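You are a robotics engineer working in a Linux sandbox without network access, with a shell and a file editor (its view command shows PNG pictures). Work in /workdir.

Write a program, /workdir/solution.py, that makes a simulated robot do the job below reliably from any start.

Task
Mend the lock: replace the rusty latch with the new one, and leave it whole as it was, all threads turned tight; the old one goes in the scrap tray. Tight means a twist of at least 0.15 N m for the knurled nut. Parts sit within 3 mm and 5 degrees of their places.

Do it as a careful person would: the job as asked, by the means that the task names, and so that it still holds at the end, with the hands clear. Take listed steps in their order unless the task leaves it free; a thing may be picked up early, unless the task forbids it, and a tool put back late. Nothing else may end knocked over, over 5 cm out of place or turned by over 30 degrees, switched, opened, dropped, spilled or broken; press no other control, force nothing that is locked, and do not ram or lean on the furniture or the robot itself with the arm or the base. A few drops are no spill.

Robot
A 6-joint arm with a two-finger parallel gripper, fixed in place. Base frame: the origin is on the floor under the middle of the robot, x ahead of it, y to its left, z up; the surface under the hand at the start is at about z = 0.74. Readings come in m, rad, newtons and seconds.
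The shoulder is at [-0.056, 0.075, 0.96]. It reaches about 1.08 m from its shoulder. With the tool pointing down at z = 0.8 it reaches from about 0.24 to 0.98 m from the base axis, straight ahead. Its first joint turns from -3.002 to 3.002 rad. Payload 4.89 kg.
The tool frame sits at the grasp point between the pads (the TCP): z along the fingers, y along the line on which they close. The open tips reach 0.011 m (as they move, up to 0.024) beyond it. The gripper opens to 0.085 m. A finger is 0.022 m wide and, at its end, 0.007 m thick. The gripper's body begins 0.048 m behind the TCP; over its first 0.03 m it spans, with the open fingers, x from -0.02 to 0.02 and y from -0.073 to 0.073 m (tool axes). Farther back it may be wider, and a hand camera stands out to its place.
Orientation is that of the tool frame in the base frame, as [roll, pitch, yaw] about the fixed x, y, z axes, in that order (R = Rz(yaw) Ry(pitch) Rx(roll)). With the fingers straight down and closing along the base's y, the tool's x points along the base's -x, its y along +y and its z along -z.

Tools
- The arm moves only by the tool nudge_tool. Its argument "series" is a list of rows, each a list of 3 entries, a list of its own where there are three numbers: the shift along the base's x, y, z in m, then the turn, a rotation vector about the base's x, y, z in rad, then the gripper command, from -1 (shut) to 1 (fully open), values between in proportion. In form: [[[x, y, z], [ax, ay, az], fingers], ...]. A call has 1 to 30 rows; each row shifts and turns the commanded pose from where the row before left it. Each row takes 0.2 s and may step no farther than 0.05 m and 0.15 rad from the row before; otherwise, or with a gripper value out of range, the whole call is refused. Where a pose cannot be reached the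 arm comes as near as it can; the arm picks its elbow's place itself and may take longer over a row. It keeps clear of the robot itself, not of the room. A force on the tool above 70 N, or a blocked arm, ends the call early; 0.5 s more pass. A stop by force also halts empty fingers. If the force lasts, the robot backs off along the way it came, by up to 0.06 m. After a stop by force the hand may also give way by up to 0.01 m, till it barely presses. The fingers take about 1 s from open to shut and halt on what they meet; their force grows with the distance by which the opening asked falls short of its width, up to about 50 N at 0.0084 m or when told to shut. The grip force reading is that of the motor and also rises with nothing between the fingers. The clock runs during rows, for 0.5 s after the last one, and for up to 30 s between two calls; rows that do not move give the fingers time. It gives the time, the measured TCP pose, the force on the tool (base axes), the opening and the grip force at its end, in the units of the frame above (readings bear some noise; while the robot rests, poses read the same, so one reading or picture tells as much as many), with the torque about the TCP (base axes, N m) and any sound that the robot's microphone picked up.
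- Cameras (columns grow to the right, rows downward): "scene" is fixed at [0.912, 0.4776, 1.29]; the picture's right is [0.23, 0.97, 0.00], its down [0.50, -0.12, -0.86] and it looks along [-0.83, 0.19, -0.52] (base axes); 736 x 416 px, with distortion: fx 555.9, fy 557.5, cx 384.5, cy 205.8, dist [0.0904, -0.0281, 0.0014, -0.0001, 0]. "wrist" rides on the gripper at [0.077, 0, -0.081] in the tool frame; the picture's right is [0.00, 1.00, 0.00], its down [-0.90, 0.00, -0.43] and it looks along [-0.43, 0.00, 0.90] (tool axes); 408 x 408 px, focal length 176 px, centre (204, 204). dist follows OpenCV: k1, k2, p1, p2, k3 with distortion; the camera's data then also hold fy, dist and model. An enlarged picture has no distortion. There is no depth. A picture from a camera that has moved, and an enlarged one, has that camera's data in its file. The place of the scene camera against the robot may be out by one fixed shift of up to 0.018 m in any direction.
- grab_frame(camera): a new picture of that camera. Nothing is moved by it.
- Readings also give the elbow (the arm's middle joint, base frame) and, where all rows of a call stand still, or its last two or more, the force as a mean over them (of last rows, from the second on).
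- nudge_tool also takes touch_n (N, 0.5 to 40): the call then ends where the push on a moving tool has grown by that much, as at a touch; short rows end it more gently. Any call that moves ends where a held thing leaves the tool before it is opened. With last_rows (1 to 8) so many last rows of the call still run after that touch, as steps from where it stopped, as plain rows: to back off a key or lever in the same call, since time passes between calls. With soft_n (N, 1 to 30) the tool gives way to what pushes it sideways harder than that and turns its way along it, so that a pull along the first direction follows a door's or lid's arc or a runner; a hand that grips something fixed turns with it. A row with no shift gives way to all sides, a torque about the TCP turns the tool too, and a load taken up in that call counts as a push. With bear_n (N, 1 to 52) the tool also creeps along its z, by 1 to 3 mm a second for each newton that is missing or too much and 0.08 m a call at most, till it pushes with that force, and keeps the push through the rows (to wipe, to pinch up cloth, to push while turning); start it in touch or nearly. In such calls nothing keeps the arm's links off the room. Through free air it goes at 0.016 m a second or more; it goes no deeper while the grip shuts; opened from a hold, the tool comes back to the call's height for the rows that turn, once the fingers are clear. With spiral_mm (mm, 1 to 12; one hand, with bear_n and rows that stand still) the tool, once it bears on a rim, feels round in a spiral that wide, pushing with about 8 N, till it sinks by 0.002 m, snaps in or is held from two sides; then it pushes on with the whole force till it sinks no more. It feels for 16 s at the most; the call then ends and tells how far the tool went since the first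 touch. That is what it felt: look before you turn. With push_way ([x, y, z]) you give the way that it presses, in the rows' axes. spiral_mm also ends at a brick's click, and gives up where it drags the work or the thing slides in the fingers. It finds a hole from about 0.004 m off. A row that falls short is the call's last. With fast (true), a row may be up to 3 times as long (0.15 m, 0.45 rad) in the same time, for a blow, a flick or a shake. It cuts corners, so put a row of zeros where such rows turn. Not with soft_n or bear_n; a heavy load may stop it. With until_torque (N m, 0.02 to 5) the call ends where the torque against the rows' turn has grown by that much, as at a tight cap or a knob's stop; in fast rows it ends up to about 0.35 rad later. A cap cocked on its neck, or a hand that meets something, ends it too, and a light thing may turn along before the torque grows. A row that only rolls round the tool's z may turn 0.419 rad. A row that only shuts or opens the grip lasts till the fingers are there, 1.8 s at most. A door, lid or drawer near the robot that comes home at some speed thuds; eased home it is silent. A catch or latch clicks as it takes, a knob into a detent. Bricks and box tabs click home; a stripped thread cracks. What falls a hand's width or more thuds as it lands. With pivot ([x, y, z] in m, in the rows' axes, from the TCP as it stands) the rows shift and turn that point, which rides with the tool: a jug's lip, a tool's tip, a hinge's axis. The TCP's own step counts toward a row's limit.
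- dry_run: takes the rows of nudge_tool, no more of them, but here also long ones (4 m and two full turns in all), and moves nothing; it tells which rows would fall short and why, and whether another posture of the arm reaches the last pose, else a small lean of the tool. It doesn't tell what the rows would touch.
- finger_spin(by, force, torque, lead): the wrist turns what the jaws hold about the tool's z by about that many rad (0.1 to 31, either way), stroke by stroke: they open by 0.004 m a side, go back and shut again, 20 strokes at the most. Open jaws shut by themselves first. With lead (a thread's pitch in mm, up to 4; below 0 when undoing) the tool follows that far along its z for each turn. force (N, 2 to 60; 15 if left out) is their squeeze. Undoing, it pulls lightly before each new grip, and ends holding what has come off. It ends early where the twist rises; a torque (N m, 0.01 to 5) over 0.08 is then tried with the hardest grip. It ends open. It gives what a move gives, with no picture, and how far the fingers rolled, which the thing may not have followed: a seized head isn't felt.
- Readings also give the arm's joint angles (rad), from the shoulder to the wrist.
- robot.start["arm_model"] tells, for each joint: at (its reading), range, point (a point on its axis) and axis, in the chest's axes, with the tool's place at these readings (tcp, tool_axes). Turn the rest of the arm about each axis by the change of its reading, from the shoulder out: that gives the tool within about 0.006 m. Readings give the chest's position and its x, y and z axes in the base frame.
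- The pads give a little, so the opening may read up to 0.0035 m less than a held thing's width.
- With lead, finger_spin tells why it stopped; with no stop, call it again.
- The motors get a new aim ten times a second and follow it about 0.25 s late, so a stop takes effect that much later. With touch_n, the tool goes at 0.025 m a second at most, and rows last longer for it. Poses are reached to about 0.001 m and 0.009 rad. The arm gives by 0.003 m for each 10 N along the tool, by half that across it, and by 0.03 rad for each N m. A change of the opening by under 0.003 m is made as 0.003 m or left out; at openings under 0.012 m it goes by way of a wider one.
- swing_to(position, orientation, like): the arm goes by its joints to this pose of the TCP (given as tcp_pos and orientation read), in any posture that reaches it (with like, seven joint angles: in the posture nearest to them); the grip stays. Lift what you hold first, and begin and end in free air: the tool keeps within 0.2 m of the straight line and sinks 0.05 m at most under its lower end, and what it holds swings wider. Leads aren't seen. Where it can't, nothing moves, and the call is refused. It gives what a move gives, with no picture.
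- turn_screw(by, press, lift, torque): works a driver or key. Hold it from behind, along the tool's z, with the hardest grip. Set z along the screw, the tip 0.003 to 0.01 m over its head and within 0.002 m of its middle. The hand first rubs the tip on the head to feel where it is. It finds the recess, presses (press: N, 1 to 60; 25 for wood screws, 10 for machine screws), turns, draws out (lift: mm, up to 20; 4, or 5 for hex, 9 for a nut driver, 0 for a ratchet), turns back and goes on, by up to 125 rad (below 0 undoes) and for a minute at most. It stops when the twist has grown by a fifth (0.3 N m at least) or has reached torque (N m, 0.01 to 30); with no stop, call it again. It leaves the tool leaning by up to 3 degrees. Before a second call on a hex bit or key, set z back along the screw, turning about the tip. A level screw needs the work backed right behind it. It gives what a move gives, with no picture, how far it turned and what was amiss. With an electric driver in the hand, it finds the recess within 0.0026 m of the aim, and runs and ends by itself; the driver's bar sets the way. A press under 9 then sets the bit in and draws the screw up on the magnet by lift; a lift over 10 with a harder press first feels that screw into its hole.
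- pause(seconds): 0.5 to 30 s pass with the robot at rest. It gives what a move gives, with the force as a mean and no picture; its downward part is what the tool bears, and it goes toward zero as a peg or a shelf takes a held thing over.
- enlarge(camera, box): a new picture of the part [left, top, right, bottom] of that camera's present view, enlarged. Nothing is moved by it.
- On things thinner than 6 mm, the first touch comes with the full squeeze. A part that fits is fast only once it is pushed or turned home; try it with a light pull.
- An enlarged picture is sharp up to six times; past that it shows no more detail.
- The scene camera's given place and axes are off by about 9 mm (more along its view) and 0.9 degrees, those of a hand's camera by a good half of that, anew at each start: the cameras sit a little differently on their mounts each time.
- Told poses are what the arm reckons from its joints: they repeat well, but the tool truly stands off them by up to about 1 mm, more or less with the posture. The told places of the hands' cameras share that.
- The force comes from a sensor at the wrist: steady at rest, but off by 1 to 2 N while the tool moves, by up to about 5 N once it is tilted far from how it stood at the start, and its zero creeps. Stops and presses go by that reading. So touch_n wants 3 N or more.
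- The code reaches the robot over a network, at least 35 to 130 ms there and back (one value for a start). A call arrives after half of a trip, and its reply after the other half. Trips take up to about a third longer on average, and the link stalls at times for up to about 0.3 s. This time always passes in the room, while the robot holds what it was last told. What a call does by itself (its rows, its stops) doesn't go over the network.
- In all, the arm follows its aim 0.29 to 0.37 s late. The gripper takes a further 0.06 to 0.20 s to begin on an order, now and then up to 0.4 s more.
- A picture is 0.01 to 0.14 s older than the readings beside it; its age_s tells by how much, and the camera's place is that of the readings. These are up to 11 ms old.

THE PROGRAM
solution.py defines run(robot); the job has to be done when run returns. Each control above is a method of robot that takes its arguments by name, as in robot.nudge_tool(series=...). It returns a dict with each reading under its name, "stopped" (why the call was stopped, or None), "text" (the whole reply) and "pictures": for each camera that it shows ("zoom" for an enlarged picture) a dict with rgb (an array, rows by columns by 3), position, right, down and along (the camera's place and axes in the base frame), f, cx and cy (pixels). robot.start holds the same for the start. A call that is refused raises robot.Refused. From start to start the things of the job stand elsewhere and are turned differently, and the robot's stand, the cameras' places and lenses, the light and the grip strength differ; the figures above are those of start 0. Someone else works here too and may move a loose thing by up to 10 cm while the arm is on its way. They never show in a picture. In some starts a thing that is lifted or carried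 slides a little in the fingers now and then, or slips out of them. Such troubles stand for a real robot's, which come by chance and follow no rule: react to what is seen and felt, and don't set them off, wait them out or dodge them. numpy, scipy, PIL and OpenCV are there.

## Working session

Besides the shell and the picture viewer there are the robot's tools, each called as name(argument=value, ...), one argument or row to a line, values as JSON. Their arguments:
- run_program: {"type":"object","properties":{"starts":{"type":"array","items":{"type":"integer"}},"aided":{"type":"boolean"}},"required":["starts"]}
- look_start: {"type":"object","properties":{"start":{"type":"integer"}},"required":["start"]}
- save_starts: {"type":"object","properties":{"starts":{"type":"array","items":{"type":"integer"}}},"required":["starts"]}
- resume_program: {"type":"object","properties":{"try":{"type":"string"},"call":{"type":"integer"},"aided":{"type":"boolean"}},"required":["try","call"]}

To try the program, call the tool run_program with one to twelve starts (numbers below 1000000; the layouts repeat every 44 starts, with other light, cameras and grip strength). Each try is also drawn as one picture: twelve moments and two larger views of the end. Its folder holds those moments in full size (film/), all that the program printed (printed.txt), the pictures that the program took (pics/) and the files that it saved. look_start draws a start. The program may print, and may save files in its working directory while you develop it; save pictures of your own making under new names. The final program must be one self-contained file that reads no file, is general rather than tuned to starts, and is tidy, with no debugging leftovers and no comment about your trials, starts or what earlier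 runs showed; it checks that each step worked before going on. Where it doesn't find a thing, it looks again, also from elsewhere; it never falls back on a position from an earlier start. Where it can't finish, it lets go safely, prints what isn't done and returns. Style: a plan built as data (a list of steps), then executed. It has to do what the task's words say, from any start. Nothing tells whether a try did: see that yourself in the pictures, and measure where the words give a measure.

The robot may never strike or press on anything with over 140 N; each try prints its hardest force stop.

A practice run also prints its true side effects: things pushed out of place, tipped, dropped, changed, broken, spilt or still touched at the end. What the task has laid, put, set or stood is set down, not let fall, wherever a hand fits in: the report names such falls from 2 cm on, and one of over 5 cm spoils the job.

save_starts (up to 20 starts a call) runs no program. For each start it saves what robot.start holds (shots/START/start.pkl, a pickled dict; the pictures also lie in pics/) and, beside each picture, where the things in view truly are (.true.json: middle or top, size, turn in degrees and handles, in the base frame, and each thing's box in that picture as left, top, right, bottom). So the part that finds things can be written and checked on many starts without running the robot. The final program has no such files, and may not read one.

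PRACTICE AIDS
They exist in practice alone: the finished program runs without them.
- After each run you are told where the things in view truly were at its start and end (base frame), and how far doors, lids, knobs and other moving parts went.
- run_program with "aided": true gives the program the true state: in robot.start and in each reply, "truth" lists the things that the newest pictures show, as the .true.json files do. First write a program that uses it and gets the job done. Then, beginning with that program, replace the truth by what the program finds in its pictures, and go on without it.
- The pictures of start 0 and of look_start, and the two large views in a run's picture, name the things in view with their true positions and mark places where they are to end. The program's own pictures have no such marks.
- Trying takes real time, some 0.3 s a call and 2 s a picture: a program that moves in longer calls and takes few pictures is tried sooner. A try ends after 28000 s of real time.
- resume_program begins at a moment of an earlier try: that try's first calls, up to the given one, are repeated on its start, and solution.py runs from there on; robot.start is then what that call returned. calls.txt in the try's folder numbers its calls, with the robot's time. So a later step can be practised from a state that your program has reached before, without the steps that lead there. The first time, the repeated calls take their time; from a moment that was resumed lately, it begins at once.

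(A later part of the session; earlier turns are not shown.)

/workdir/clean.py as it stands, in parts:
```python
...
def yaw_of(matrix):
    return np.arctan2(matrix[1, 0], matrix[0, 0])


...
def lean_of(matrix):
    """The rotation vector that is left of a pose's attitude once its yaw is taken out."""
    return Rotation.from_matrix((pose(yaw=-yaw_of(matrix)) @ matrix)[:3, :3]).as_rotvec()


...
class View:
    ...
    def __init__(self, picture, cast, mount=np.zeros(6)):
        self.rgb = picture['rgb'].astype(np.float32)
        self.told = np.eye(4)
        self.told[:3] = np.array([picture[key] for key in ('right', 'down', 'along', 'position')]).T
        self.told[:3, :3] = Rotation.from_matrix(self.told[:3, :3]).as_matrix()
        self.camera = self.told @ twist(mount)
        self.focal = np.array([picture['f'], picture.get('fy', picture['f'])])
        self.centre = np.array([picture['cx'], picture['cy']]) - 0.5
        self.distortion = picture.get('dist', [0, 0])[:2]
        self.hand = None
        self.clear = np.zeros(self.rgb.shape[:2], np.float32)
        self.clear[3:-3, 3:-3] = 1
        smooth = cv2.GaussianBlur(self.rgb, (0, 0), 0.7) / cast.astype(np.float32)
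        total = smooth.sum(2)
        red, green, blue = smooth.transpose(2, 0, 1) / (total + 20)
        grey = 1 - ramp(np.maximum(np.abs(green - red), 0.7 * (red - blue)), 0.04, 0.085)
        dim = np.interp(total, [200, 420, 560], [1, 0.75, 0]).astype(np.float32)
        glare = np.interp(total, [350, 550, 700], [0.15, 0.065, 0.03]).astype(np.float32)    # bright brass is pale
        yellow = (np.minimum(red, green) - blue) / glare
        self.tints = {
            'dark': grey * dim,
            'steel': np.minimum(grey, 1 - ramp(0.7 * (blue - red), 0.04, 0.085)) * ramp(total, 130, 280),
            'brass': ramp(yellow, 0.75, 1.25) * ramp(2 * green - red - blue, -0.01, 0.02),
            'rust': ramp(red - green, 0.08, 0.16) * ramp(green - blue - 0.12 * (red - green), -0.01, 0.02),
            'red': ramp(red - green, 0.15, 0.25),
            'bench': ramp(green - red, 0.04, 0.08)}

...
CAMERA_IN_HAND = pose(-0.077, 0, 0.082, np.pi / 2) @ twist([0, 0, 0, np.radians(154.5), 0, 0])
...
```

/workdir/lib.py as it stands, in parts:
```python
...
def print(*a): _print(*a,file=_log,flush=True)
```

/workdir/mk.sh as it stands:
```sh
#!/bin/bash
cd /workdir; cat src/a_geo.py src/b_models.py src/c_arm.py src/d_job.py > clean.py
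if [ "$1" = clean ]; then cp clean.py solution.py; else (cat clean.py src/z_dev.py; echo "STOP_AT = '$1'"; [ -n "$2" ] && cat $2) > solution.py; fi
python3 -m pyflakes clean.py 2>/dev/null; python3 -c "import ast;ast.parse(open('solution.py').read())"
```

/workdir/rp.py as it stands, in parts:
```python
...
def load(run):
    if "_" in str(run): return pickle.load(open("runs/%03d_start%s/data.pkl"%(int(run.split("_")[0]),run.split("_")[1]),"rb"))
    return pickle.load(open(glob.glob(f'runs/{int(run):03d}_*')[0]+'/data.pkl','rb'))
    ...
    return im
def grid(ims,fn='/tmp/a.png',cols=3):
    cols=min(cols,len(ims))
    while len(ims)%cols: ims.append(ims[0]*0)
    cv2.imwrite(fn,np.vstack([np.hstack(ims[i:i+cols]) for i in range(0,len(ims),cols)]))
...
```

```bash
cd /workdir && ./mk.sh clean && cp -r src src_v8 && awk 'length>120' solution.py; grep -nE "open\(|truth|pickle|imwrite|_L\(|STOP_AT" solution.py; md5sum solution.py; wc -l solution.py; sed -n 238,440p solution.py
```

```text
21ffde36e9f8698159e55c4a7efbc863  solution.py
1207 solution.py
        self.camera = self.told @ twist(mount)
        self.focal = np.array([picture['f'], picture.get('fy', picture['f'])])
        self.centre = np.array([picture['cx'], picture['cy']]) - 0.5
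        self.distortion = picture.get('dist', [0, 0])[:2]
        self.hand = None
        self.clear = np.zeros(self.rgb.shape[:2], np.float32)
        self.clear[3:-3, 3:-3] = 1
        smooth = cv2.GaussianBlur(self.rgb, (0, 0), 0.7) / cast.astype(np.float32)
        total = smooth.sum(2)
        red, green, blue = smooth.transpose(2, 0, 1) / (total + 20)
        grey = 1 - ramp(np.maximum(np.abs(green - red), 0.7 * (red - blue)), 0.04, 0.085)
        dim = np.interp(total, [200, 420, 560], [1, 0.75, 0]).astype(np.float32)
        glare = np.interp(total, [350, 550, 700], [0.15, 0.065, 0.03]).astype(np.float32)    # bright brass is pale
        yellow = (np.minimum(red, green) - blue) / glare
        self.tints = {
            'dark': grey * dim,
            'steel': np.minimum(grey, 1 - ramp(0.7 * (blue - red), 0.04, 0.085)) * ramp(total, 130, 280),
            'brass': ramp(yellow, 0.75, 1.25) * ramp(2 * green - red - blue, -0.01, 0.02),
            'rust': ramp(red - green, 0.08, 0.16) * ramp(green - blue - 0.12 * (red - green), -0.01, 0.02),
            'red': ramp(red - green, 0.15, 0.25),
            'bench': ramp(green - red, 0.04, 0.08)}

    def pixels(self, points, camera=None):
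        local = moved(np.linalg.inv(self.camera if camera is None else camera), points)
        flat = local[..., :2] / np.maximum(local[..., 2:], 1e-3)
        square = np.minimum(np.sum(flat ** 2, -1, keepdims=True), 1.5)
        k1, k2 = self.distortion
        return np.clip(flat * (1 + k1 * square + k2 * square ** 2) * self.focal + self.centre, -2e4, 2e4)

    def blot(self, shape, place):
        """Marks the pixels that a shape covers as showing nothing of use."""
        for prism in shape:
            hull = cv2.convexHull(self.pixels(moved(place, prism.corners)).astype(np.int32))
            cv2.fillConvexPoly(self.clear, hull, 0)
            cv2.polylines(self.clear, [hull], True, 0, 5)

    def from_above(self, tint, xs, ys, z):
        """A map of a tint on a level plane: 1 where it is, -1 where it is not, 0 where unseen."""
        pixels = self.pixels(np.stack(np.meshgrid(xs, ys, [z], indexing='ij'), -1)[:, :, 0])
        return (2 * sample(self.tints[tint], pixels) - 1) * sample(self.clear, pixels)


# ---------------------------------------------------------------- searching

def landmarks(shape):
    """Points on a shape's top faces (positive weights) and just beside them (negative ones)."""
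    marks = []
    for tint in {prism.tint for prism in shape}:
        on, beside = [], []
        for prism in shape:
            if prism.tint != tint or prism.edges not in ('outline', 'rim'):
                continue
            top = (prism.others[:, 2] > 0.5)
            points, out = prism.points[top], prism.faces[top]
            every = max(1, len(points) // 20)
            inner = np.vstack([(points - 2.5 * MM * out)[::every], ((points + points.mean(0)) / 2)[::2 * every]])
            outer = (points + 5 * MM * out)[::every]
            on += [p for p in inner if not any(q.spans(p) and q.offsets[-2] > p[2] for q in shape)]
            beside += [p for p in outer if not any(q.spans(p) and q.tint == tint for q in shape)]
        marks += [(p, tint, 1 / len(on)) for p in on] + [(p, tint, -1 / len(beside)) for p in beside]
    scale = sum(abs(weight) for _, _, weight in marks)
    return [(point, tint, weight / scale) for point, tint, weight in marks]


def search(view, shape, middle, radius, z, period, cell=2 * MM, count=3):
    """The level poses at height z that best match a shape's tints, as (score, pose), best first."""
    marks = landmarks(shape)
    pad = int(max(np.hypot(*point[:2]) for point, _, _ in marks) / cell) + 2
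    size = 2 * int(radius / cell) + 1
    steps = (np.arange(size + 2 * pad) - pad - size // 2) * cell
    maps = {key: view.from_above(key[0], middle[0] + steps, middle[1] + steps, z + key[1])
            for key in {(tint, round(point[2], 3)) for point, tint, _ in marks}}
    best, best_yaw = np.full((size, size), -1.0), np.zeros((size, size))
    for yaw in np.arange(0, max(period, 0.01), np.pi / 36):
        score, turn = np.zeros((size, size), np.float32), pose(yaw=yaw)
        for point, tint, weight in marks:
            i, j = pad + np.rint(moved(turn, point)[:2] / cell).astype(int)
            score += weight * maps[tint, round(point[2], 3)][i:i + size, j:j + size]
        best_yaw[score > best] = yaw
        best = np.maximum(best, score)
    found, apart = [], int(0.02 / cell)
    for _ in range(count):
        i, j = np.unravel_index(np.argmax(best), best.shape)
        found.append((best[i, j], pose(middle[0] + steps[pad + i], middle[1] + steps[pad + j], z, best_yaw[i, j])))
        best[max(0, i - apart):i + apart, max(0, j - apart):j + apart] = -1
    return found


# ---------------------------------------------------------------- fitting

@dataclass
class Edges:
    """Points on a model's edges, paired with the edges found near them in a view."""
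    view: View
    points: np.ndarray
    pixels: np.ndarray
    normals: np.ndarray     # scaled so that a step in pixels becomes one in mm
    merit: np.ndarray

    def gaps(self, place, camera):
        return np.sum((self.pixels - self.view.pixels(moved(place, self.points), camera)) * self.normals, 1)


@dataclass
class Fit:
    place: np.ndarray
    share: float            # the least share of the model's edges that a view bears out
    evidence: float         # edge points borne out, less those that are not
    mount: np.ndarray


def best_of(fits):
    return max(fits, key=lambda each: each.evidence)


def visible_edges(view, shape, place):
    """Rows of (point, tangent, way out, tint) for the model's edges that the view can show."""
    eye = moved(np.linalg.inv(place), view.camera[:3, 3])
    for prism in shape:
        if prism.edges is None:
            continue
        points, tangents, out = prism.seen_edges(eye)
        beside = points + 0.7 * MM * out
        keep = np.ones(len(points), bool)
        for other in shape:
            if other is not prism and other.edges != 'hole':
                keep &= other.entry(eye, points) > 1
                if other.tint == prism.tint and prism.edges == 'outline':
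                    keep &= np.isinf(other.entry(eye, beside))
        if keep.any():
            keep &= sample(view.clear, view.pixels(moved(place, points))[None])[0] > 0.99
        if keep.any():
            yield points[keep], tangents[keep], out[keep], prism.tint


def match_edges(view, shape, place, reach):
    """Looks up to reach mm across each edge for a sharp change, best one where the tint ends."""
    columns = [(np.zeros((0, 3)), np.zeros((0, 2)), np.zeros((0, 2)), np.zeros(0))]
    for points, tangents, out, tint in visible_edges(view, shape, place):
        at = view.pixels(moved(place, points))
        along = unit(view.pixels(moved(place, points + MM * tangents)) - at)
        across = view.pixels(moved(place, points + MM * out)) - at
        across -= along * np.sum(across * along, 1, keepdims=True)
        scale, across = np.linalg.norm(across, axis=1), unit(across)
        span = max(2.5, reach * np.median(scale))
        steps = np.arange(-np.ceil(span) - 4, np.ceil(span) + 4.1, 0.5)
        lines = at[:, None] + steps[:, None] * across[:, None]
        colour = sum(sample(view.rgb, lines + k * along[:, None]) for k in (-1.5, 0, 1.5)) / 3
        tinted = sample(view.tints[tint], lines)
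        slope = np.linalg.norm(colour[:, 10:-6] - colour[:, 6:-10], axis=2)
        fall = (tinted[:, :-16] + tinted[:, 4:-12] - tinted[:, 12:-4] - tinted[:, 16:]) / 2
        steps = steps[8:-8]
        peak = np.zeros(slope.shape, bool)
        peak[:, 1:-1] = (slope[:, 1:-1] >= slope[:, :-2]) & (slope[:, 1:-1] > slope[:, 2:])
        merit = peak * slope / (slope + 20) * np.clip(0.35 + fall, 0, 1) * sample(view.clear, lines[:, 8:-8])
        best = np.clip(np.argmax(merit * np.exp(-0.5 * (steps / span) ** 2), 1), 1, len(steps) - 2)
        rows = np.arange(len(at))
        before, top, after = (slope[rows, best + k] for k in (-1, 0, 1))
        shift = steps[best] + 0.25 * np.clip((before - after) / np.minimum(before - 2 * top + after, -1e-6), -1, 1)
        columns.append((points, at + shift[:, None] * across, across / scale[:, None], merit[rows, best]))
    return Edges(view, *(np.concatenate(column) for column in zip(*columns)))


def fit(views, shape, guess, spread, reach=5.0, pivot=None, mount=()):
    """Moves a shape from a guess till its edges lie on those in the views.

    spread says how far it may plausibly shift and turn, in its own frame or that of a pivot.
    If the camera's mount is given, that is fitted too, and spread has six more entries for it.
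    """
    pivot = guess if pivot is None else pivot
    hung = np.linalg.inv(pivot) @ guess
    state = np.r_[np.zeros(6), mount] / spread

    def place(state):
        return pivot @ twist((state * spread)[:6]) @ hung

    def camera(state, view):
        return view.told @ twist((state * spread)[6:]) if len(mount) else view.camera

    def gaps(state, matches):
        return [m.gaps(place(state), camera(state, m.view)) for m in matches]

    for reach in np.r_[reach, np.geomspace(reach, 0.8, 5)]:
        for view in views:
            view.camera = camera(state, view)
        matches = [match_edges(view, shape, place(state), reach) for view in views]
        merit = np.concatenate([m.merit for m in matches])
        start, now = state.copy(), np.concatenate(gaps(state, matches))
        slopes = np.array([np.concatenate(gaps(state + 0.01 * step, matches)) - now
                           for step in np.eye(len(state))]).T / 0.01
        for width in reach * np.array([0.6, 0.4, 0.3, 0.25, 0.25, 0.25]):
            weights = 0.3 * merit / (width ** 2 + (now + slopes @ (state - start)) ** 2)
            weighted = slopes.T * weights
            state = np.linalg.solve(weighted @ slopes + np.eye(len(state)), weighted @ (slopes @ start - now))
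    support = [(np.abs(gap) < np.maximum(0.6, 0.9 * np.linalg.norm(m.normals, axis=1))) * ramp(m.merit, 0.08, 0.25)
               for m, gap in zip(matches, gaps(state, matches))]
    return Fit(place(state), min(each.sum() / max(len(each), 25) for each in support),
               np.sum(2 * np.concatenate(support) - 1), (state * spread)[6:])


# ---------------------------------------------------------------- the arm

CAMERA_IN_HAND = pose(-0.077, 0, 0.082, np.pi / 2) @ twist([0, 0, 0, np.radians(154.5), 0, 0])
```

run_program(
  starts=[147,148,149,150,151,152,153,154,155,156,157,158],
)

```text
start 147: the program ran to its end; ended at 1309 s after 403 calls; force stops 0; side effects: none; picture: runs/061_start147/film.png
truly, at the start (base frame, m): new latch middle [0.009, 0.575, 0.748], turned -19.0 degrees; lock cover middle [0.355, 0.65, 0.794], turned 0.0 degrees; knurled nut middle [0.308, 0.622, 0.791], turned 0.0 degrees; knurled nut middle [0.399, 0.647, 0.791], turned 0.0 degrees; rusty latch middle [0.376, 0.669, 0.769], turned 0.0 degrees; scrap tray top [0.207, 0.61, 0.744], turned -72.0 degrees; shank middle [0.553, 0.64, 0.779], turned 0.0 degrees; cork filler middle [0.659, 0.641, 0.762], turned 0.0 degrees; toe plate middle [0.719, 0.641, 0.762], turned 0.0 degrees
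truly, at the end (base frame, m): new latch middle [0.376, 0.669, 0.769], turned 0.0 degrees; lock cover middle [0.355, 0.65, 0.794], turned 0.0 degrees; knurled nut middle [0.308, 0.622, 0.791], turned 169.0 degrees; knurled nut middle [0.399, 0.647, 0.791], turned 135.0 degrees; rusty latch middle [0.207, 0.613, 0.752], turned 108.0 degrees; scrap tray top [0.207, 0.61, 0.744], turned -72.0 degrees; shank middle [0.553, 0.64, 0.779], turned 0.0 degrees; leather sole middle [0.605, 0.749, 0.779], turned 0.0 degrees; scrap tray middle [0.207, 0.61, 0.751], turned -72.0 degrees; leaflet middle [0.219, 0.88, 0.873], turned 15.0 degrees; parts board middle [0.605, 0.69, 0.767], turned 0.0 degrees; cork filler middle [0.659, 0.641, 0.762], turned 0.0 degrees; toe plate middle [0.719, 0.641, 0.762], turned 0.0 degrees
Trouble while trying to fit the new latch: it left the fingers
Trouble while trying to fit the new latch: it left the fingers
Trouble while trying to fit the new latch: it left the fingers
The lock is mended and the rusty latch is in the scrap tray.

start 148: the program ran to its end; ended at 1157 s after 312 calls; force stops 0; side effects: none; picture: runs/061_start148/film.png
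truly, at the start (base frame, m): new latch middle [0.244, 0.783, 0.748], turned 53.0 degrees; lock cover middle [0.505, 0.75, 0.794], turned 0.0 degrees; knurled nut middle [0.458, 0.722, 0.791], turned 0.0 degrees; knurled nut middle [0.549, 0.747, 0.791], turned 0.0 degrees; scrap tray top [0.391, 0.631, 0.744], turned -61.0 degrees
truly, at the end (base frame, m): new latch middle [0.527, 0.769, 0.769], turned 0.0 degrees; lock cover middle [0.505, 0.75, 0.794], turned 0.0 degrees; knurled nut middle [0.458, 0.722, 0.791], turned 174.0 degrees; knurled nut middle [0.549, 0.747, 0.791], turned -16.0 degrees; rusty latch middle [0.391, 0.636, 0.752], turned 119.0 degrees; scrap tray top [0.391, 0.631, 0.744], turned -61.0 degrees; shank middle [0.703, 0.74, 0.779], turned 0.0 degrees; scrap tray middle [0.391, 0.631, 0.751], turned -61.0 degrees; leather sole middle [0.755, 0.849, 0.779], turned 0.0 degrees; parts board middle [0.755, 0.79, 0.767], turned 0.0 degrees; cork filler middle [0.809, 0.741, 0.762], turned 0.0 degrees; toe plate middle [0.869, 0.741, 0.762], turned 0.0 degrees; leaflet middle [0.274, 0.988, 0.873], turned 2.0 degrees
The lock is mended and the rusty latch is in the scrap tray.

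start 149: the program ran to its end; ended at 1198 s after 382 calls; force stops 0; side effects: none; picture: runs/061_start149/film.png
truly, at the start (base frame, m): new latch middle [0.416, 0.515, 0.748], turned 13.0 degrees; lock cover middle [0.505, 0.75, 0.794], turned 0.0 degrees; knurled nut middle [0.458, 0.722, 0.791], turned 0.0 degrees; knurled nut middle [0.549, 0.747, 0.791], turned 0.0 degrees; rusty latch middle [0.526, 0.769, 0.769], turned 0.0 degrees; scrap tray top [0.349, 0.827, 0.744], turned 70.0 degrees
truly, at the end (base frame, m): new latch middle [0.526, 0.769, 0.769], turned 0.0 degrees; lock cover middle [0.505, 0.749, 0.794], turned 0.0 degrees; knurled nut middle [0.458, 0.722, 0.791], turned 154.0 degrees; knurled nut middle [0.549, 0.747, 0.791], turned -32.0 degrees; rusty latch middle [0.352, 0.827, 0.752], turned 70.0 degrees; scrap tray top [0.349, 0.827, 0.744], turned 70.0 degrees; shank middle [0.703, 0.74, 0.779], turned 0.0 degrees; leather sole middle [0.755, 0.849, 0.779], turned 0.0 degrees; scrap tray middle [0.349, 0.827, 0.751], turned 70.0 degrees; parts board middle [0.755, 0.79, 0.767], turned 0.0 degrees; cork filler middle [0.809, 0.741, 0.762], turned 0.0 degrees; leaflet middle [0.368, 1.043, 0.873], turned -2.0 degrees; toe plate middle [0.869, 0.741, 0.762], turned 0.0 degrees
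Trouble while trying to screw the second nut tight: the fingers did not close on the nut
Trouble while trying to screw the second nut tight: it left the fingers
The lock is mended and the rusty latch is in the scrap tray.

start 150: the program ran to its end; ended at 1126 s after 342 calls; force stops 0; side effects: none; picture: runs/061_start150/film.png
truly, at the start (base frame, m): new latch middle [0.239, 0.694, 0.748], turned 82.0 degrees; lock cover middle [0.405, 0.8, 0.794], turned 0.0 degrees; knurled nut middle [0.358, 0.772, 0.791], turned 0.0 degrees; knurled nut middle [0.449, 0.797, 0.791], turned 0.0 degrees; rusty latch middle [0.426, 0.819, 0.769], turned 0.0 degrees; scrap tray top [0.036, 0.668, 0.744], turned -149.0 degrees; scrap tray middle [0.036, 0.668, 0.751], turned -149.0 degrees
truly, at the end (base frame, m): new latch middle [0.426, 0.819, 0.769], turned 0.0 degrees; lock cover middle [0.406, 0.801, 0.794], turned 0.0 degrees; knurled nut middle [0.358, 0.772, 0.791], turned 17.0 degrees; knurled nut middle [0.449, 0.797, 0.791], turned 155.0 degrees; rusty latch middle [0.042, 0.668, 0.752], turned 31.0 degrees; scrap tray top [0.036, 0.668, 0.744], turned -149.0 degrees; shank middle [0.603, 0.79, 0.779], turned 0.0 degrees; leather sole middle [0.655, 0.899, 0.779], turned 0.0 degrees; parts board middle [0.655, 0.84, 0.767], turned 0.0 degrees; cork filler middle [0.709, 0.791, 0.762], turned 0.0 degrees; leaflet middle [0.24, 1.058, 0.873], turned 13.0 degrees; toe plate middle [0.769, 0.791, 0.762], turned 0.0 degrees
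The lock is mended and the rusty latch is in the scrap tray.

start 151: the program ran to its end; ended at 1399 s after 470 calls; force stops 0; side effects: none; picture: runs/061_start151/film.png
truly, at the start (base frame, m): new latch middle [0.189, 0.648, 0.748], turned -34.0 degrees; lock cover middle [0.505, 0.75, 0.794], turned 0.0 degrees; knurled nut middle [0.458, 0.722, 0.791], turned 0.0 degrees; knurled nut middle [0.549, 0.747, 0.791], turned 0.0 degrees; rusty latch middle [0.526, 0.769, 0.769], turned 0.0 degrees; scrap tray top [0.297, 0.788, 0.744], turned 152.0 degrees; scrap tray middle [0.297, 0.788, 0.751], turned 152.0 degrees
truly, at the end (base frame, m): new latch middle [0.526, 0.769, 0.769], turned 0.0 degrees; lock cover middle [0.505, 0.75, 0.794], turned 0.0 degrees; knurled nut middle [0.458, 0.722, 0.791], turned 129.0 degrees; knurled nut middle [0.549, 0.747, 0.791], turned 150.0 degrees; rusty latch middle [0.297, 0.792, 0.752], turned 152.0 degrees; scrap tray top [0.297, 0.788, 0.744], turned 152.0 degrees; shank middle [0.703, 0.74, 0.779], turned 0.0 degrees; leather sole middle [0.755, 0.849, 0.779], turned 0.0 degrees; parts board middle [0.755, 0.79, 0.767], turned 0.0 degrees; cork filler middle [0.809, 0.741, 0.762], turned 0.0 degrees; scrap tray middle [0.297, 0.788, 0.751], turned 152.0 degrees; leaflet middle [0.385, 1.037, 0.873], turned -7.0 degrees; toe plate middle [0.869, 0.741, 0.762], turned 0.0 degrees
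Trouble while trying to put the cover back: the fingers did not close on the cover
Trouble while trying to screw the first nut tight: it left the fingers
The lock is mended and the rusty latch is in the scrap tray.

start 152: the program ran to its end; ended at 1169 s after 335 calls; force stops 0; side effects: none; picture: runs/061_start152/film.png
truly, at the start (base frame, m): new latch middle [0.279, 0.578, 0.748], turned -1.0 degrees; lock cover middle [0.455, 0.7, 0.794], turned 0.0 degrees; knurled nut middle [0.408, 0.672, 0.791], turned 0.0 degrees; knurled nut middle [0.499, 0.697, 0.791], turned 0.0 degrees; rusty latch middle [0.476, 0.719, 0.769], turned 0.0 degrees; scrap tray top [0.194, 0.739, 0.744], turned -110.0 degrees; scrap tray middle [0.194, 0.739, 0.751], turned -110.0 degrees
truly, at the end (base frame, m): new latch middle [0.476, 0.72, 0.769], turned 0.0 degrees; lock cover middle [0.455, 0.699, 0.794], turned 0.0 degrees; knurled nut middle [0.408, 0.672, 0.791], turned -178.0 degrees; knurled nut middle [0.499, 0.697, 0.791], turned -14.0 degrees; rusty latch middle [0.196, 0.738, 0.752], turned 71.0 degrees; scrap tray top [0.194, 0.739, 0.744], turned -110.0 degrees; shank middle [0.653, 0.69, 0.779], turned 0.0 degrees; leather sole middle [0.705, 0.799, 0.779], turned 0.0 degrees; parts board middle [0.705, 0.74, 0.767], turned 0.0 degrees; cork filler middle [0.759, 0.691, 0.762], turned 0.0 degrees; toe plate middle [0.819, 0.691, 0.762], turned 0.0 degrees; scrap tray middle [0.194, 0.739, 0.751], turned -110.0 degrees; leaflet middle [0.26, 1.009, 0.873], turned 0.0 degrees
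Trouble while trying to screw the second nut tight: the fingers did not close on the nut
The lock is mended and the rusty latch is in the scrap tray.

start 153: the program ran to its end; ended at 1167 s after 326 calls; force stops 0; side effects: none; picture: runs/061_start153/film.png
truly, at the start (base frame, m): new latch middle [0.113, 0.624, 0.748], turned 174.0 degrees; lock cover middle [0.455, 0.7, 0.794], turned 0.0 degrees; knurled nut middle [0.408, 0.672, 0.791], turned 0.0 degrees; knurled nut middle [0.499, 0.697, 0.791], turned 0.0 degrees; rusty latch middle [0.476, 0.719, 0.769], turned 0.0 degrees; scrap tray top [0.288, 0.555, 0.744], turned -79.0 degrees
truly, at the end (base frame, m): new latch middle [0.476, 0.719, 0.769], turned 0.0 degrees; lock cover middle [0.455, 0.701, 0.794], turned 0.0 degrees; knurled nut middle [0.408, 0.672, 0.791], turned 171.0 degrees; knurled nut middle [0.499, 0.697, 0.791], turned -7.0 degrees; rusty latch middle [0.288, 0.557, 0.752], turned 101.0 degrees; scrap tray top [0.288, 0.555, 0.744], turned -79.0 degrees; shank middle [0.653, 0.69, 0.779], turned 0.0 degrees; leather sole middle [0.705, 0.799, 0.779], turned 0.0 degrees; parts board middle [0.705, 0.74, 0.767], turned 0.0 degrees; leaflet middle [0.294, 0.921, 0.873], turned -10.0 degrees; cork filler middle [0.759, 0.691, 0.762], turned 0.0 degrees; scrap tray middle [0.288, 0.555, 0.751], turned -79.0 degrees; toe plate middle [0.819, 0.691, 0.762], turned 0.0 degrees
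The lock is mended and the rusty latch is in the scrap tray.

start 154: the program ran to its end; ended at 1174 s after 343 calls; force stops 0; side effects: none; picture: runs/061_start154/film.png
truly, at the start (base frame, m): new latch middle [0.199, 0.656, 0.748], turned 138.0 degrees; lock cover middle [0.355, 0.65, 0.794], turned 0.0 degrees; knurled nut middle [0.308, 0.622, 0.791], turned 0.0 degrees; knurled nut middle [0.399, 0.647, 0.791], turned 0.0 degrees; scrap tray top [0.065, 0.483, 0.744], turned 51.0 degrees; scrap tray middle [0.065, 0.483, 0.751], turned 51.0 degrees; shank middle [0.553, 0.64, 0.779], turned 0.0 degrees
truly, at the end (base frame, m): new latch middle [0.376, 0.669, 0.769], turned 0.0 degrees; lock cover middle [0.356, 0.649, 0.794], turned 0.0 degrees; knurled nut middle [0.308, 0.622, 0.791], turned 168.0 degrees; knurled nut middle [0.399, 0.647, 0.791], turned 155.0 degrees; rusty latch middle [0.069, 0.483, 0.752], turned 51.0 degrees; scrap tray top [0.065, 0.483, 0.744], turned 51.0 degrees; shank middle [0.553, 0.64, 0.779], turned 0.0 degrees; leather sole middle [0.605, 0.749, 0.779], turned 0.0 degrees; parts board middle [0.605, 0.69, 0.767], turned 0.0 degrees; cork filler middle [0.659, 0.641, 0.762], turned 0.0 degrees; toe plate middle [0.719, 0.641, 0.762], turned 0.0 degrees
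Trouble while trying to fit the new latch: the fingers did not close on the new latch
The lock is mended and the rusty latch is in the scrap tray.

start 155: the program ran to its end; ended at 1192 s after 369 calls; force stops 0; side effects: none; picture: runs/061_start155/film.png
truly, at the start (base frame, m): new latch middle [0.261, 0.514, 0.748], turned 82.0 degrees; lock cover middle [0.505, 0.65, 0.794], turned 0.0 degrees; knurled nut middle [0.458, 0.622, 0.791], turned 0.0 degrees; knurled nut middle [0.549, 0.647, 0.791], turned 0.0 degrees; rusty latch middle [0.526, 0.669, 0.769], turned 0.0 degrees; scrap tray top [0.337, 0.69, 0.744], turned 110.0 degrees
truly, at the end (base frame, m): new latch middle [0.526, 0.668, 0.769], turned 0.0 degrees; lock cover middle [0.506, 0.65, 0.794], turned 0.0 degrees; knurled nut middle [0.458, 0.622, 0.791], turned 3.0 degrees; knurled nut middle [0.549, 0.647, 0.791], turned -3.0 degrees; rusty latch middle [0.338, 0.693, 0.752], turned 110.0 degrees; scrap tray top [0.337, 0.69, 0.744], turned 110.0 degrees; shank middle [0.703, 0.64, 0.779], turned 0.0 degrees; leather sole middle [0.755, 0.749, 0.779], turned 0.0 degrees; leaflet middle [0.386, 0.897, 0.873], turned 0.0 degrees; parts board middle [0.755, 0.69, 0.767], turned 0.0 degrees; scrap tray middle [0.337, 0.69, 0.751], turned 110.0 degrees; cork filler middle [0.809, 0.641, 0.762], turned 0.0 degrees; toe plate middle [0.869, 0.641, 0.762], turned 0.0 degrees
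Trouble while trying to fit the new latch: the fingers did not close on the new latch
The lock is mended and the rusty latch is in the scrap tray.

start 156: the program ran to its end; ended at 1196 s after 332 calls; force stops 0; side effects: none; picture: runs/061_start156/film.png
truly, at the start (base frame, m): new latch middle [0.056, 0.667, 0.748], turned 135.0 degrees; lock cover middle [0.405, 0.65, 0.794], turned 0.0 degrees; knurled nut middle [0.358, 0.622, 0.791], turned 0.0 degrees; knurled nut middle [0.449, 0.647, 0.791], turned 0.0 degrees; rusty latch middle [0.426, 0.669, 0.769], turned 0.0 degrees; scrap tray top [0.257, 0.548, 0.744], turned -17.0 degrees
truly, at the end (base frame, m): new latch middle [0.426, 0.669, 0.769], turned 0.0 degrees; lock cover middle [0.405, 0.65, 0.794], turned 0.0 degrees; knurled nut middle [0.358, 0.622, 0.791], turned 165.0 degrees; knurled nut middle [0.449, 0.647, 0.791], turned 148.0 degrees; rusty latch middle [0.257, 0.546, 0.752], turned -16.0 degrees; scrap tray top [0.257, 0.548, 0.744], turned -17.0 degrees; shank middle [0.603, 0.64, 0.779], turned 0.0 degrees; leather sole middle [0.655, 0.749, 0.779], turned 0.0 degrees; parts board middle [0.655, 0.69, 0.767], turned 0.0 degrees; scrap tray middle [0.257, 0.548, 0.751], turned -17.0 degrees; cork filler middle [0.709, 0.641, 0.762], turned 0.0 degrees; leaflet middle [0.289, 0.926, 0.873], turned 0.0 degrees; toe plate middle [0.769, 0.641, 0.762], turned 0.0 degrees
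Trouble while trying to screw the second nut tight: it left the fingers
The lock is mended and the rusty latch is in the scrap tray.

start 157: the program ran to its end; ended at 1137 s after 335 calls; force stops 0; side effects: none; picture: runs/061_start157/film.png
truly, at the start (base frame, m): new latch middle [0.18, 0.583, 0.748], turned 121.0 degrees; lock cover middle [0.455, 0.75, 0.794], turned 0.0 degrees; knurled nut middle [0.408, 0.722, 0.791], turned 0.0 degrees; knurled nut middle [0.499, 0.747, 0.791], turned 0.0 degrees; rusty latch middle [0.476, 0.769, 0.769], turned 0.0 degrees; scrap tray top [0.289, 0.8, 0.744], turned 81.0 degrees
truly, at the end (base frame, m): new latch middle [0.476, 0.769, 0.769], turned 0.0 degrees; lock cover middle [0.455, 0.75, 0.794], turned 0.0 degrees; knurled nut middle [0.408, 0.722, 0.791], turned -177.0 degrees; knurled nut middle [0.499, 0.747, 0.791], turned -4.0 degrees; rusty latch middle [0.289, 0.801, 0.752], turned 81.0 degrees; scrap tray top [0.289, 0.8, 0.744], turned 81.0 degrees; shank middle [0.653, 0.74, 0.779], turned 0.0 degrees; leather sole middle [0.705, 0.849, 0.779], turned 0.0 degrees; parts board middle [0.705, 0.79, 0.767], turned 0.0 degrees; scrap tray middle [0.289, 0.8, 0.751], turned 81.0 degrees; cork filler middle [0.759, 0.741, 0.762], turned 0.0 degrees; toe plate middle [0.819, 0.741, 0.762], turned 0.0 degrees
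The lock is mended and the rusty latch is in the scrap tray.

start 158: the program ran to its end; ended at 1168 s after 327 calls; force stops 0; side effects: none; picture: runs/061_start158/film.png
truly, at the start (base frame, m): new latch middle [0.119, 0.666, 0.748], turned 101.0 degrees; lock cover middle [0.405, 0.8, 0.794], turned 0.0 degrees; knurled nut middle [0.358, 0.772, 0.791], turned 0.0 degrees; knurled nut middle [0.449, 0.797, 0.791], turned 0.0 degrees; rusty latch middle [0.426, 0.819, 0.769], turned 0.0 degrees; scrap tray top [0.166, 0.843, 0.744], turned 121.0 degrees; scrap tray middle [0.166, 0.843, 0.751], turned 121.0 degrees
truly, at the end (base frame, m): new latch middle [0.426, 0.819, 0.769], turned 0.0 degrees; lock cover middle [0.405, 0.8, 0.794], turned 0.0 degrees; knurled nut middle [0.358, 0.772, 0.791], turned 6.0 degrees; knurled nut middle [0.449, 0.797, 0.791], turned 154.0 degrees; rusty latch middle [0.167, 0.848, 0.752], turned 120.0 degrees; scrap tray top [0.166, 0.843, 0.744], turned 121.0 degrees; shank middle [0.603, 0.79, 0.779], turned 0.0 degrees; leather sole middle [0.655, 0.899, 0.779], turned 0.0 degrees; parts board middle [0.655, 0.84, 0.767], turned 0.0 degrees; cork filler middle [0.709, 0.791, 0.762], turned 0.0 degrees; leaflet middle [0.323, 1.081, 0.873], turned 2.0 degrees; scrap tray middle [0.166, 0.843, 0.751], turned 121.0 degrees; toe plate middle [0.769, 0.791, 0.762], turned 0.0 degrees
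The lock is mended and the rusty latch is in the scrap tray.
```

```bash
cd /workdir && python3 - <<'E'
import cv2,numpy as np,glob,json
from clean import *
np.set_printoptions(precision=1,suppress=True,linewidth=170)
ims=[]
for s in range(147,159):
    im=cv2.imread(f'runs/061_start{s}/film.png')[600:1000,760:1160].copy(); cv2.putText(im,str(s),(5,22),0,.8,(255,255,255),2); ims.append(im)
cv2.imwrite('/tmp/a.png',np.vstack([np.hstack(ims[i:i+4]) for i in (0,4,8)]))
for f in sorted(glob.glob('runs/061_start147/pics/*.json')):
    n=int(f.split('/')[-1][:3])
    if not 185<n<305: continue
    j=json.load(open(f))
    T=np.eye(4); T[:3,:3]=np.array([j['right'],j['down'],j['along']]).T; T[:3,3]=j['position']
    H=T@np.linalg.inv(CAMERA_IN_HAND)
    print(f.split('/')[-1][:-5], H[:3,3]*1e3, np.degrees(np.r_[lean_of(H)[:2],yaw_of(H)]))
E
grep pause runs/061_start147/calls.txt; for s in $(seq 147 158); do cmp solution.py runs/061_start$s/solution.py; done
```

```text
193_zoom [193.  652.4 850.5] [  0.1  -0.1 108. ]
195_zoom [206.8 607.8 850.2] [ -0.4   0.  108. ]
198_zoom [191.7 660.9 850.1] [  0.1  -0.2 107.5]
200_zoom [206.1 617.  850.3] [  0.   -0.3 107.4]
202_zoom [-29.9 588.3 850.4] [  0.    0.4 160.6]
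204_zoom [ 13.4 573.6 850.8] [  0.   -0.2 161. ]
208_wrist [ 13.4 572.6 792.6] [  0.   -0.1 160.5]
217_zoom [-24.3 585.3 850.3] [  0.   -0.1 160.6]
219_zoom [ 18.2 571.1 850.4] [  0.   -0.1 160.6]
224_wrist [ 12.8 571.4 792.6] [ -0.   -0.1 163.6]
234_zoom [-24.9 582.4 850.8] [  0.   -0.1 163.6]
236_zoom [ 18.5 569.2 850.7] [  0.1   0.2 163.6]
240_wrist [ 14.  602.1 890.1] [ 0.2  0.1 88.7]
241_zoom [ 14.1 602.  890.2] [ 0.2  0.1 88.7]
244_zoom [ 13.7 561.7 890.2] [ 0.2  0.  88.7]
247_zoom [-25.8 600.5 851. ] [ -0.1   0.  172.5]
249_zoom [ 18.9 593.9 850.5] [ -0.1  -0.2 172.4]
253_wrist [ 18.7 593.9 798.7] [ -0.1  -0.1 172.5]
255_wrist [ 19.  595.  798.5] [ -0.1  -0.2 172.5]
262_zoom [607.4 438.7 842.8] [-0.   0.1 34.2]
271_zoom [638.6 464.5 850.2] [ 0.1 -0.1 34.9]
273_zoom [601.2 438.1 849.9] [-0.2  0.2 35.4]
277_wrist [630.3 459.4 890.4] [ 0.1 -0.  35.8]
278_zoom [630.2 459.3 890.4] [ 0.1 -0.  35.8]
280_zoom [598.2 436.  890.8] [ 0.1 -0.  35.8]
283_zoom [657.9 447.  849.6] [ 0.1  0.  33.4]
285_zoom [619.6 422.2 849.8] [ 0.1 -0.  33.4]
290_wrist [619.9 422.  791.8] [ 0.1  0.  33.4]
292_wrist [619.2 423.2 791.8] [ 0.1  0.1 32.9]
299_zoom [381.  667.1 837.2] [ -0.1  -0.4 179.8]
302_wrist [380.5 668.7 811.5] [  0.1   0.1 179.8]
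304_wrist [381.2 667.7 811.2] [  0.1   0.1 179.8]
187 662.3 s pause
203 690.4 s pause
238 757.1 s pause
351 1072.6 s pause
389 1288.0 s pause
```

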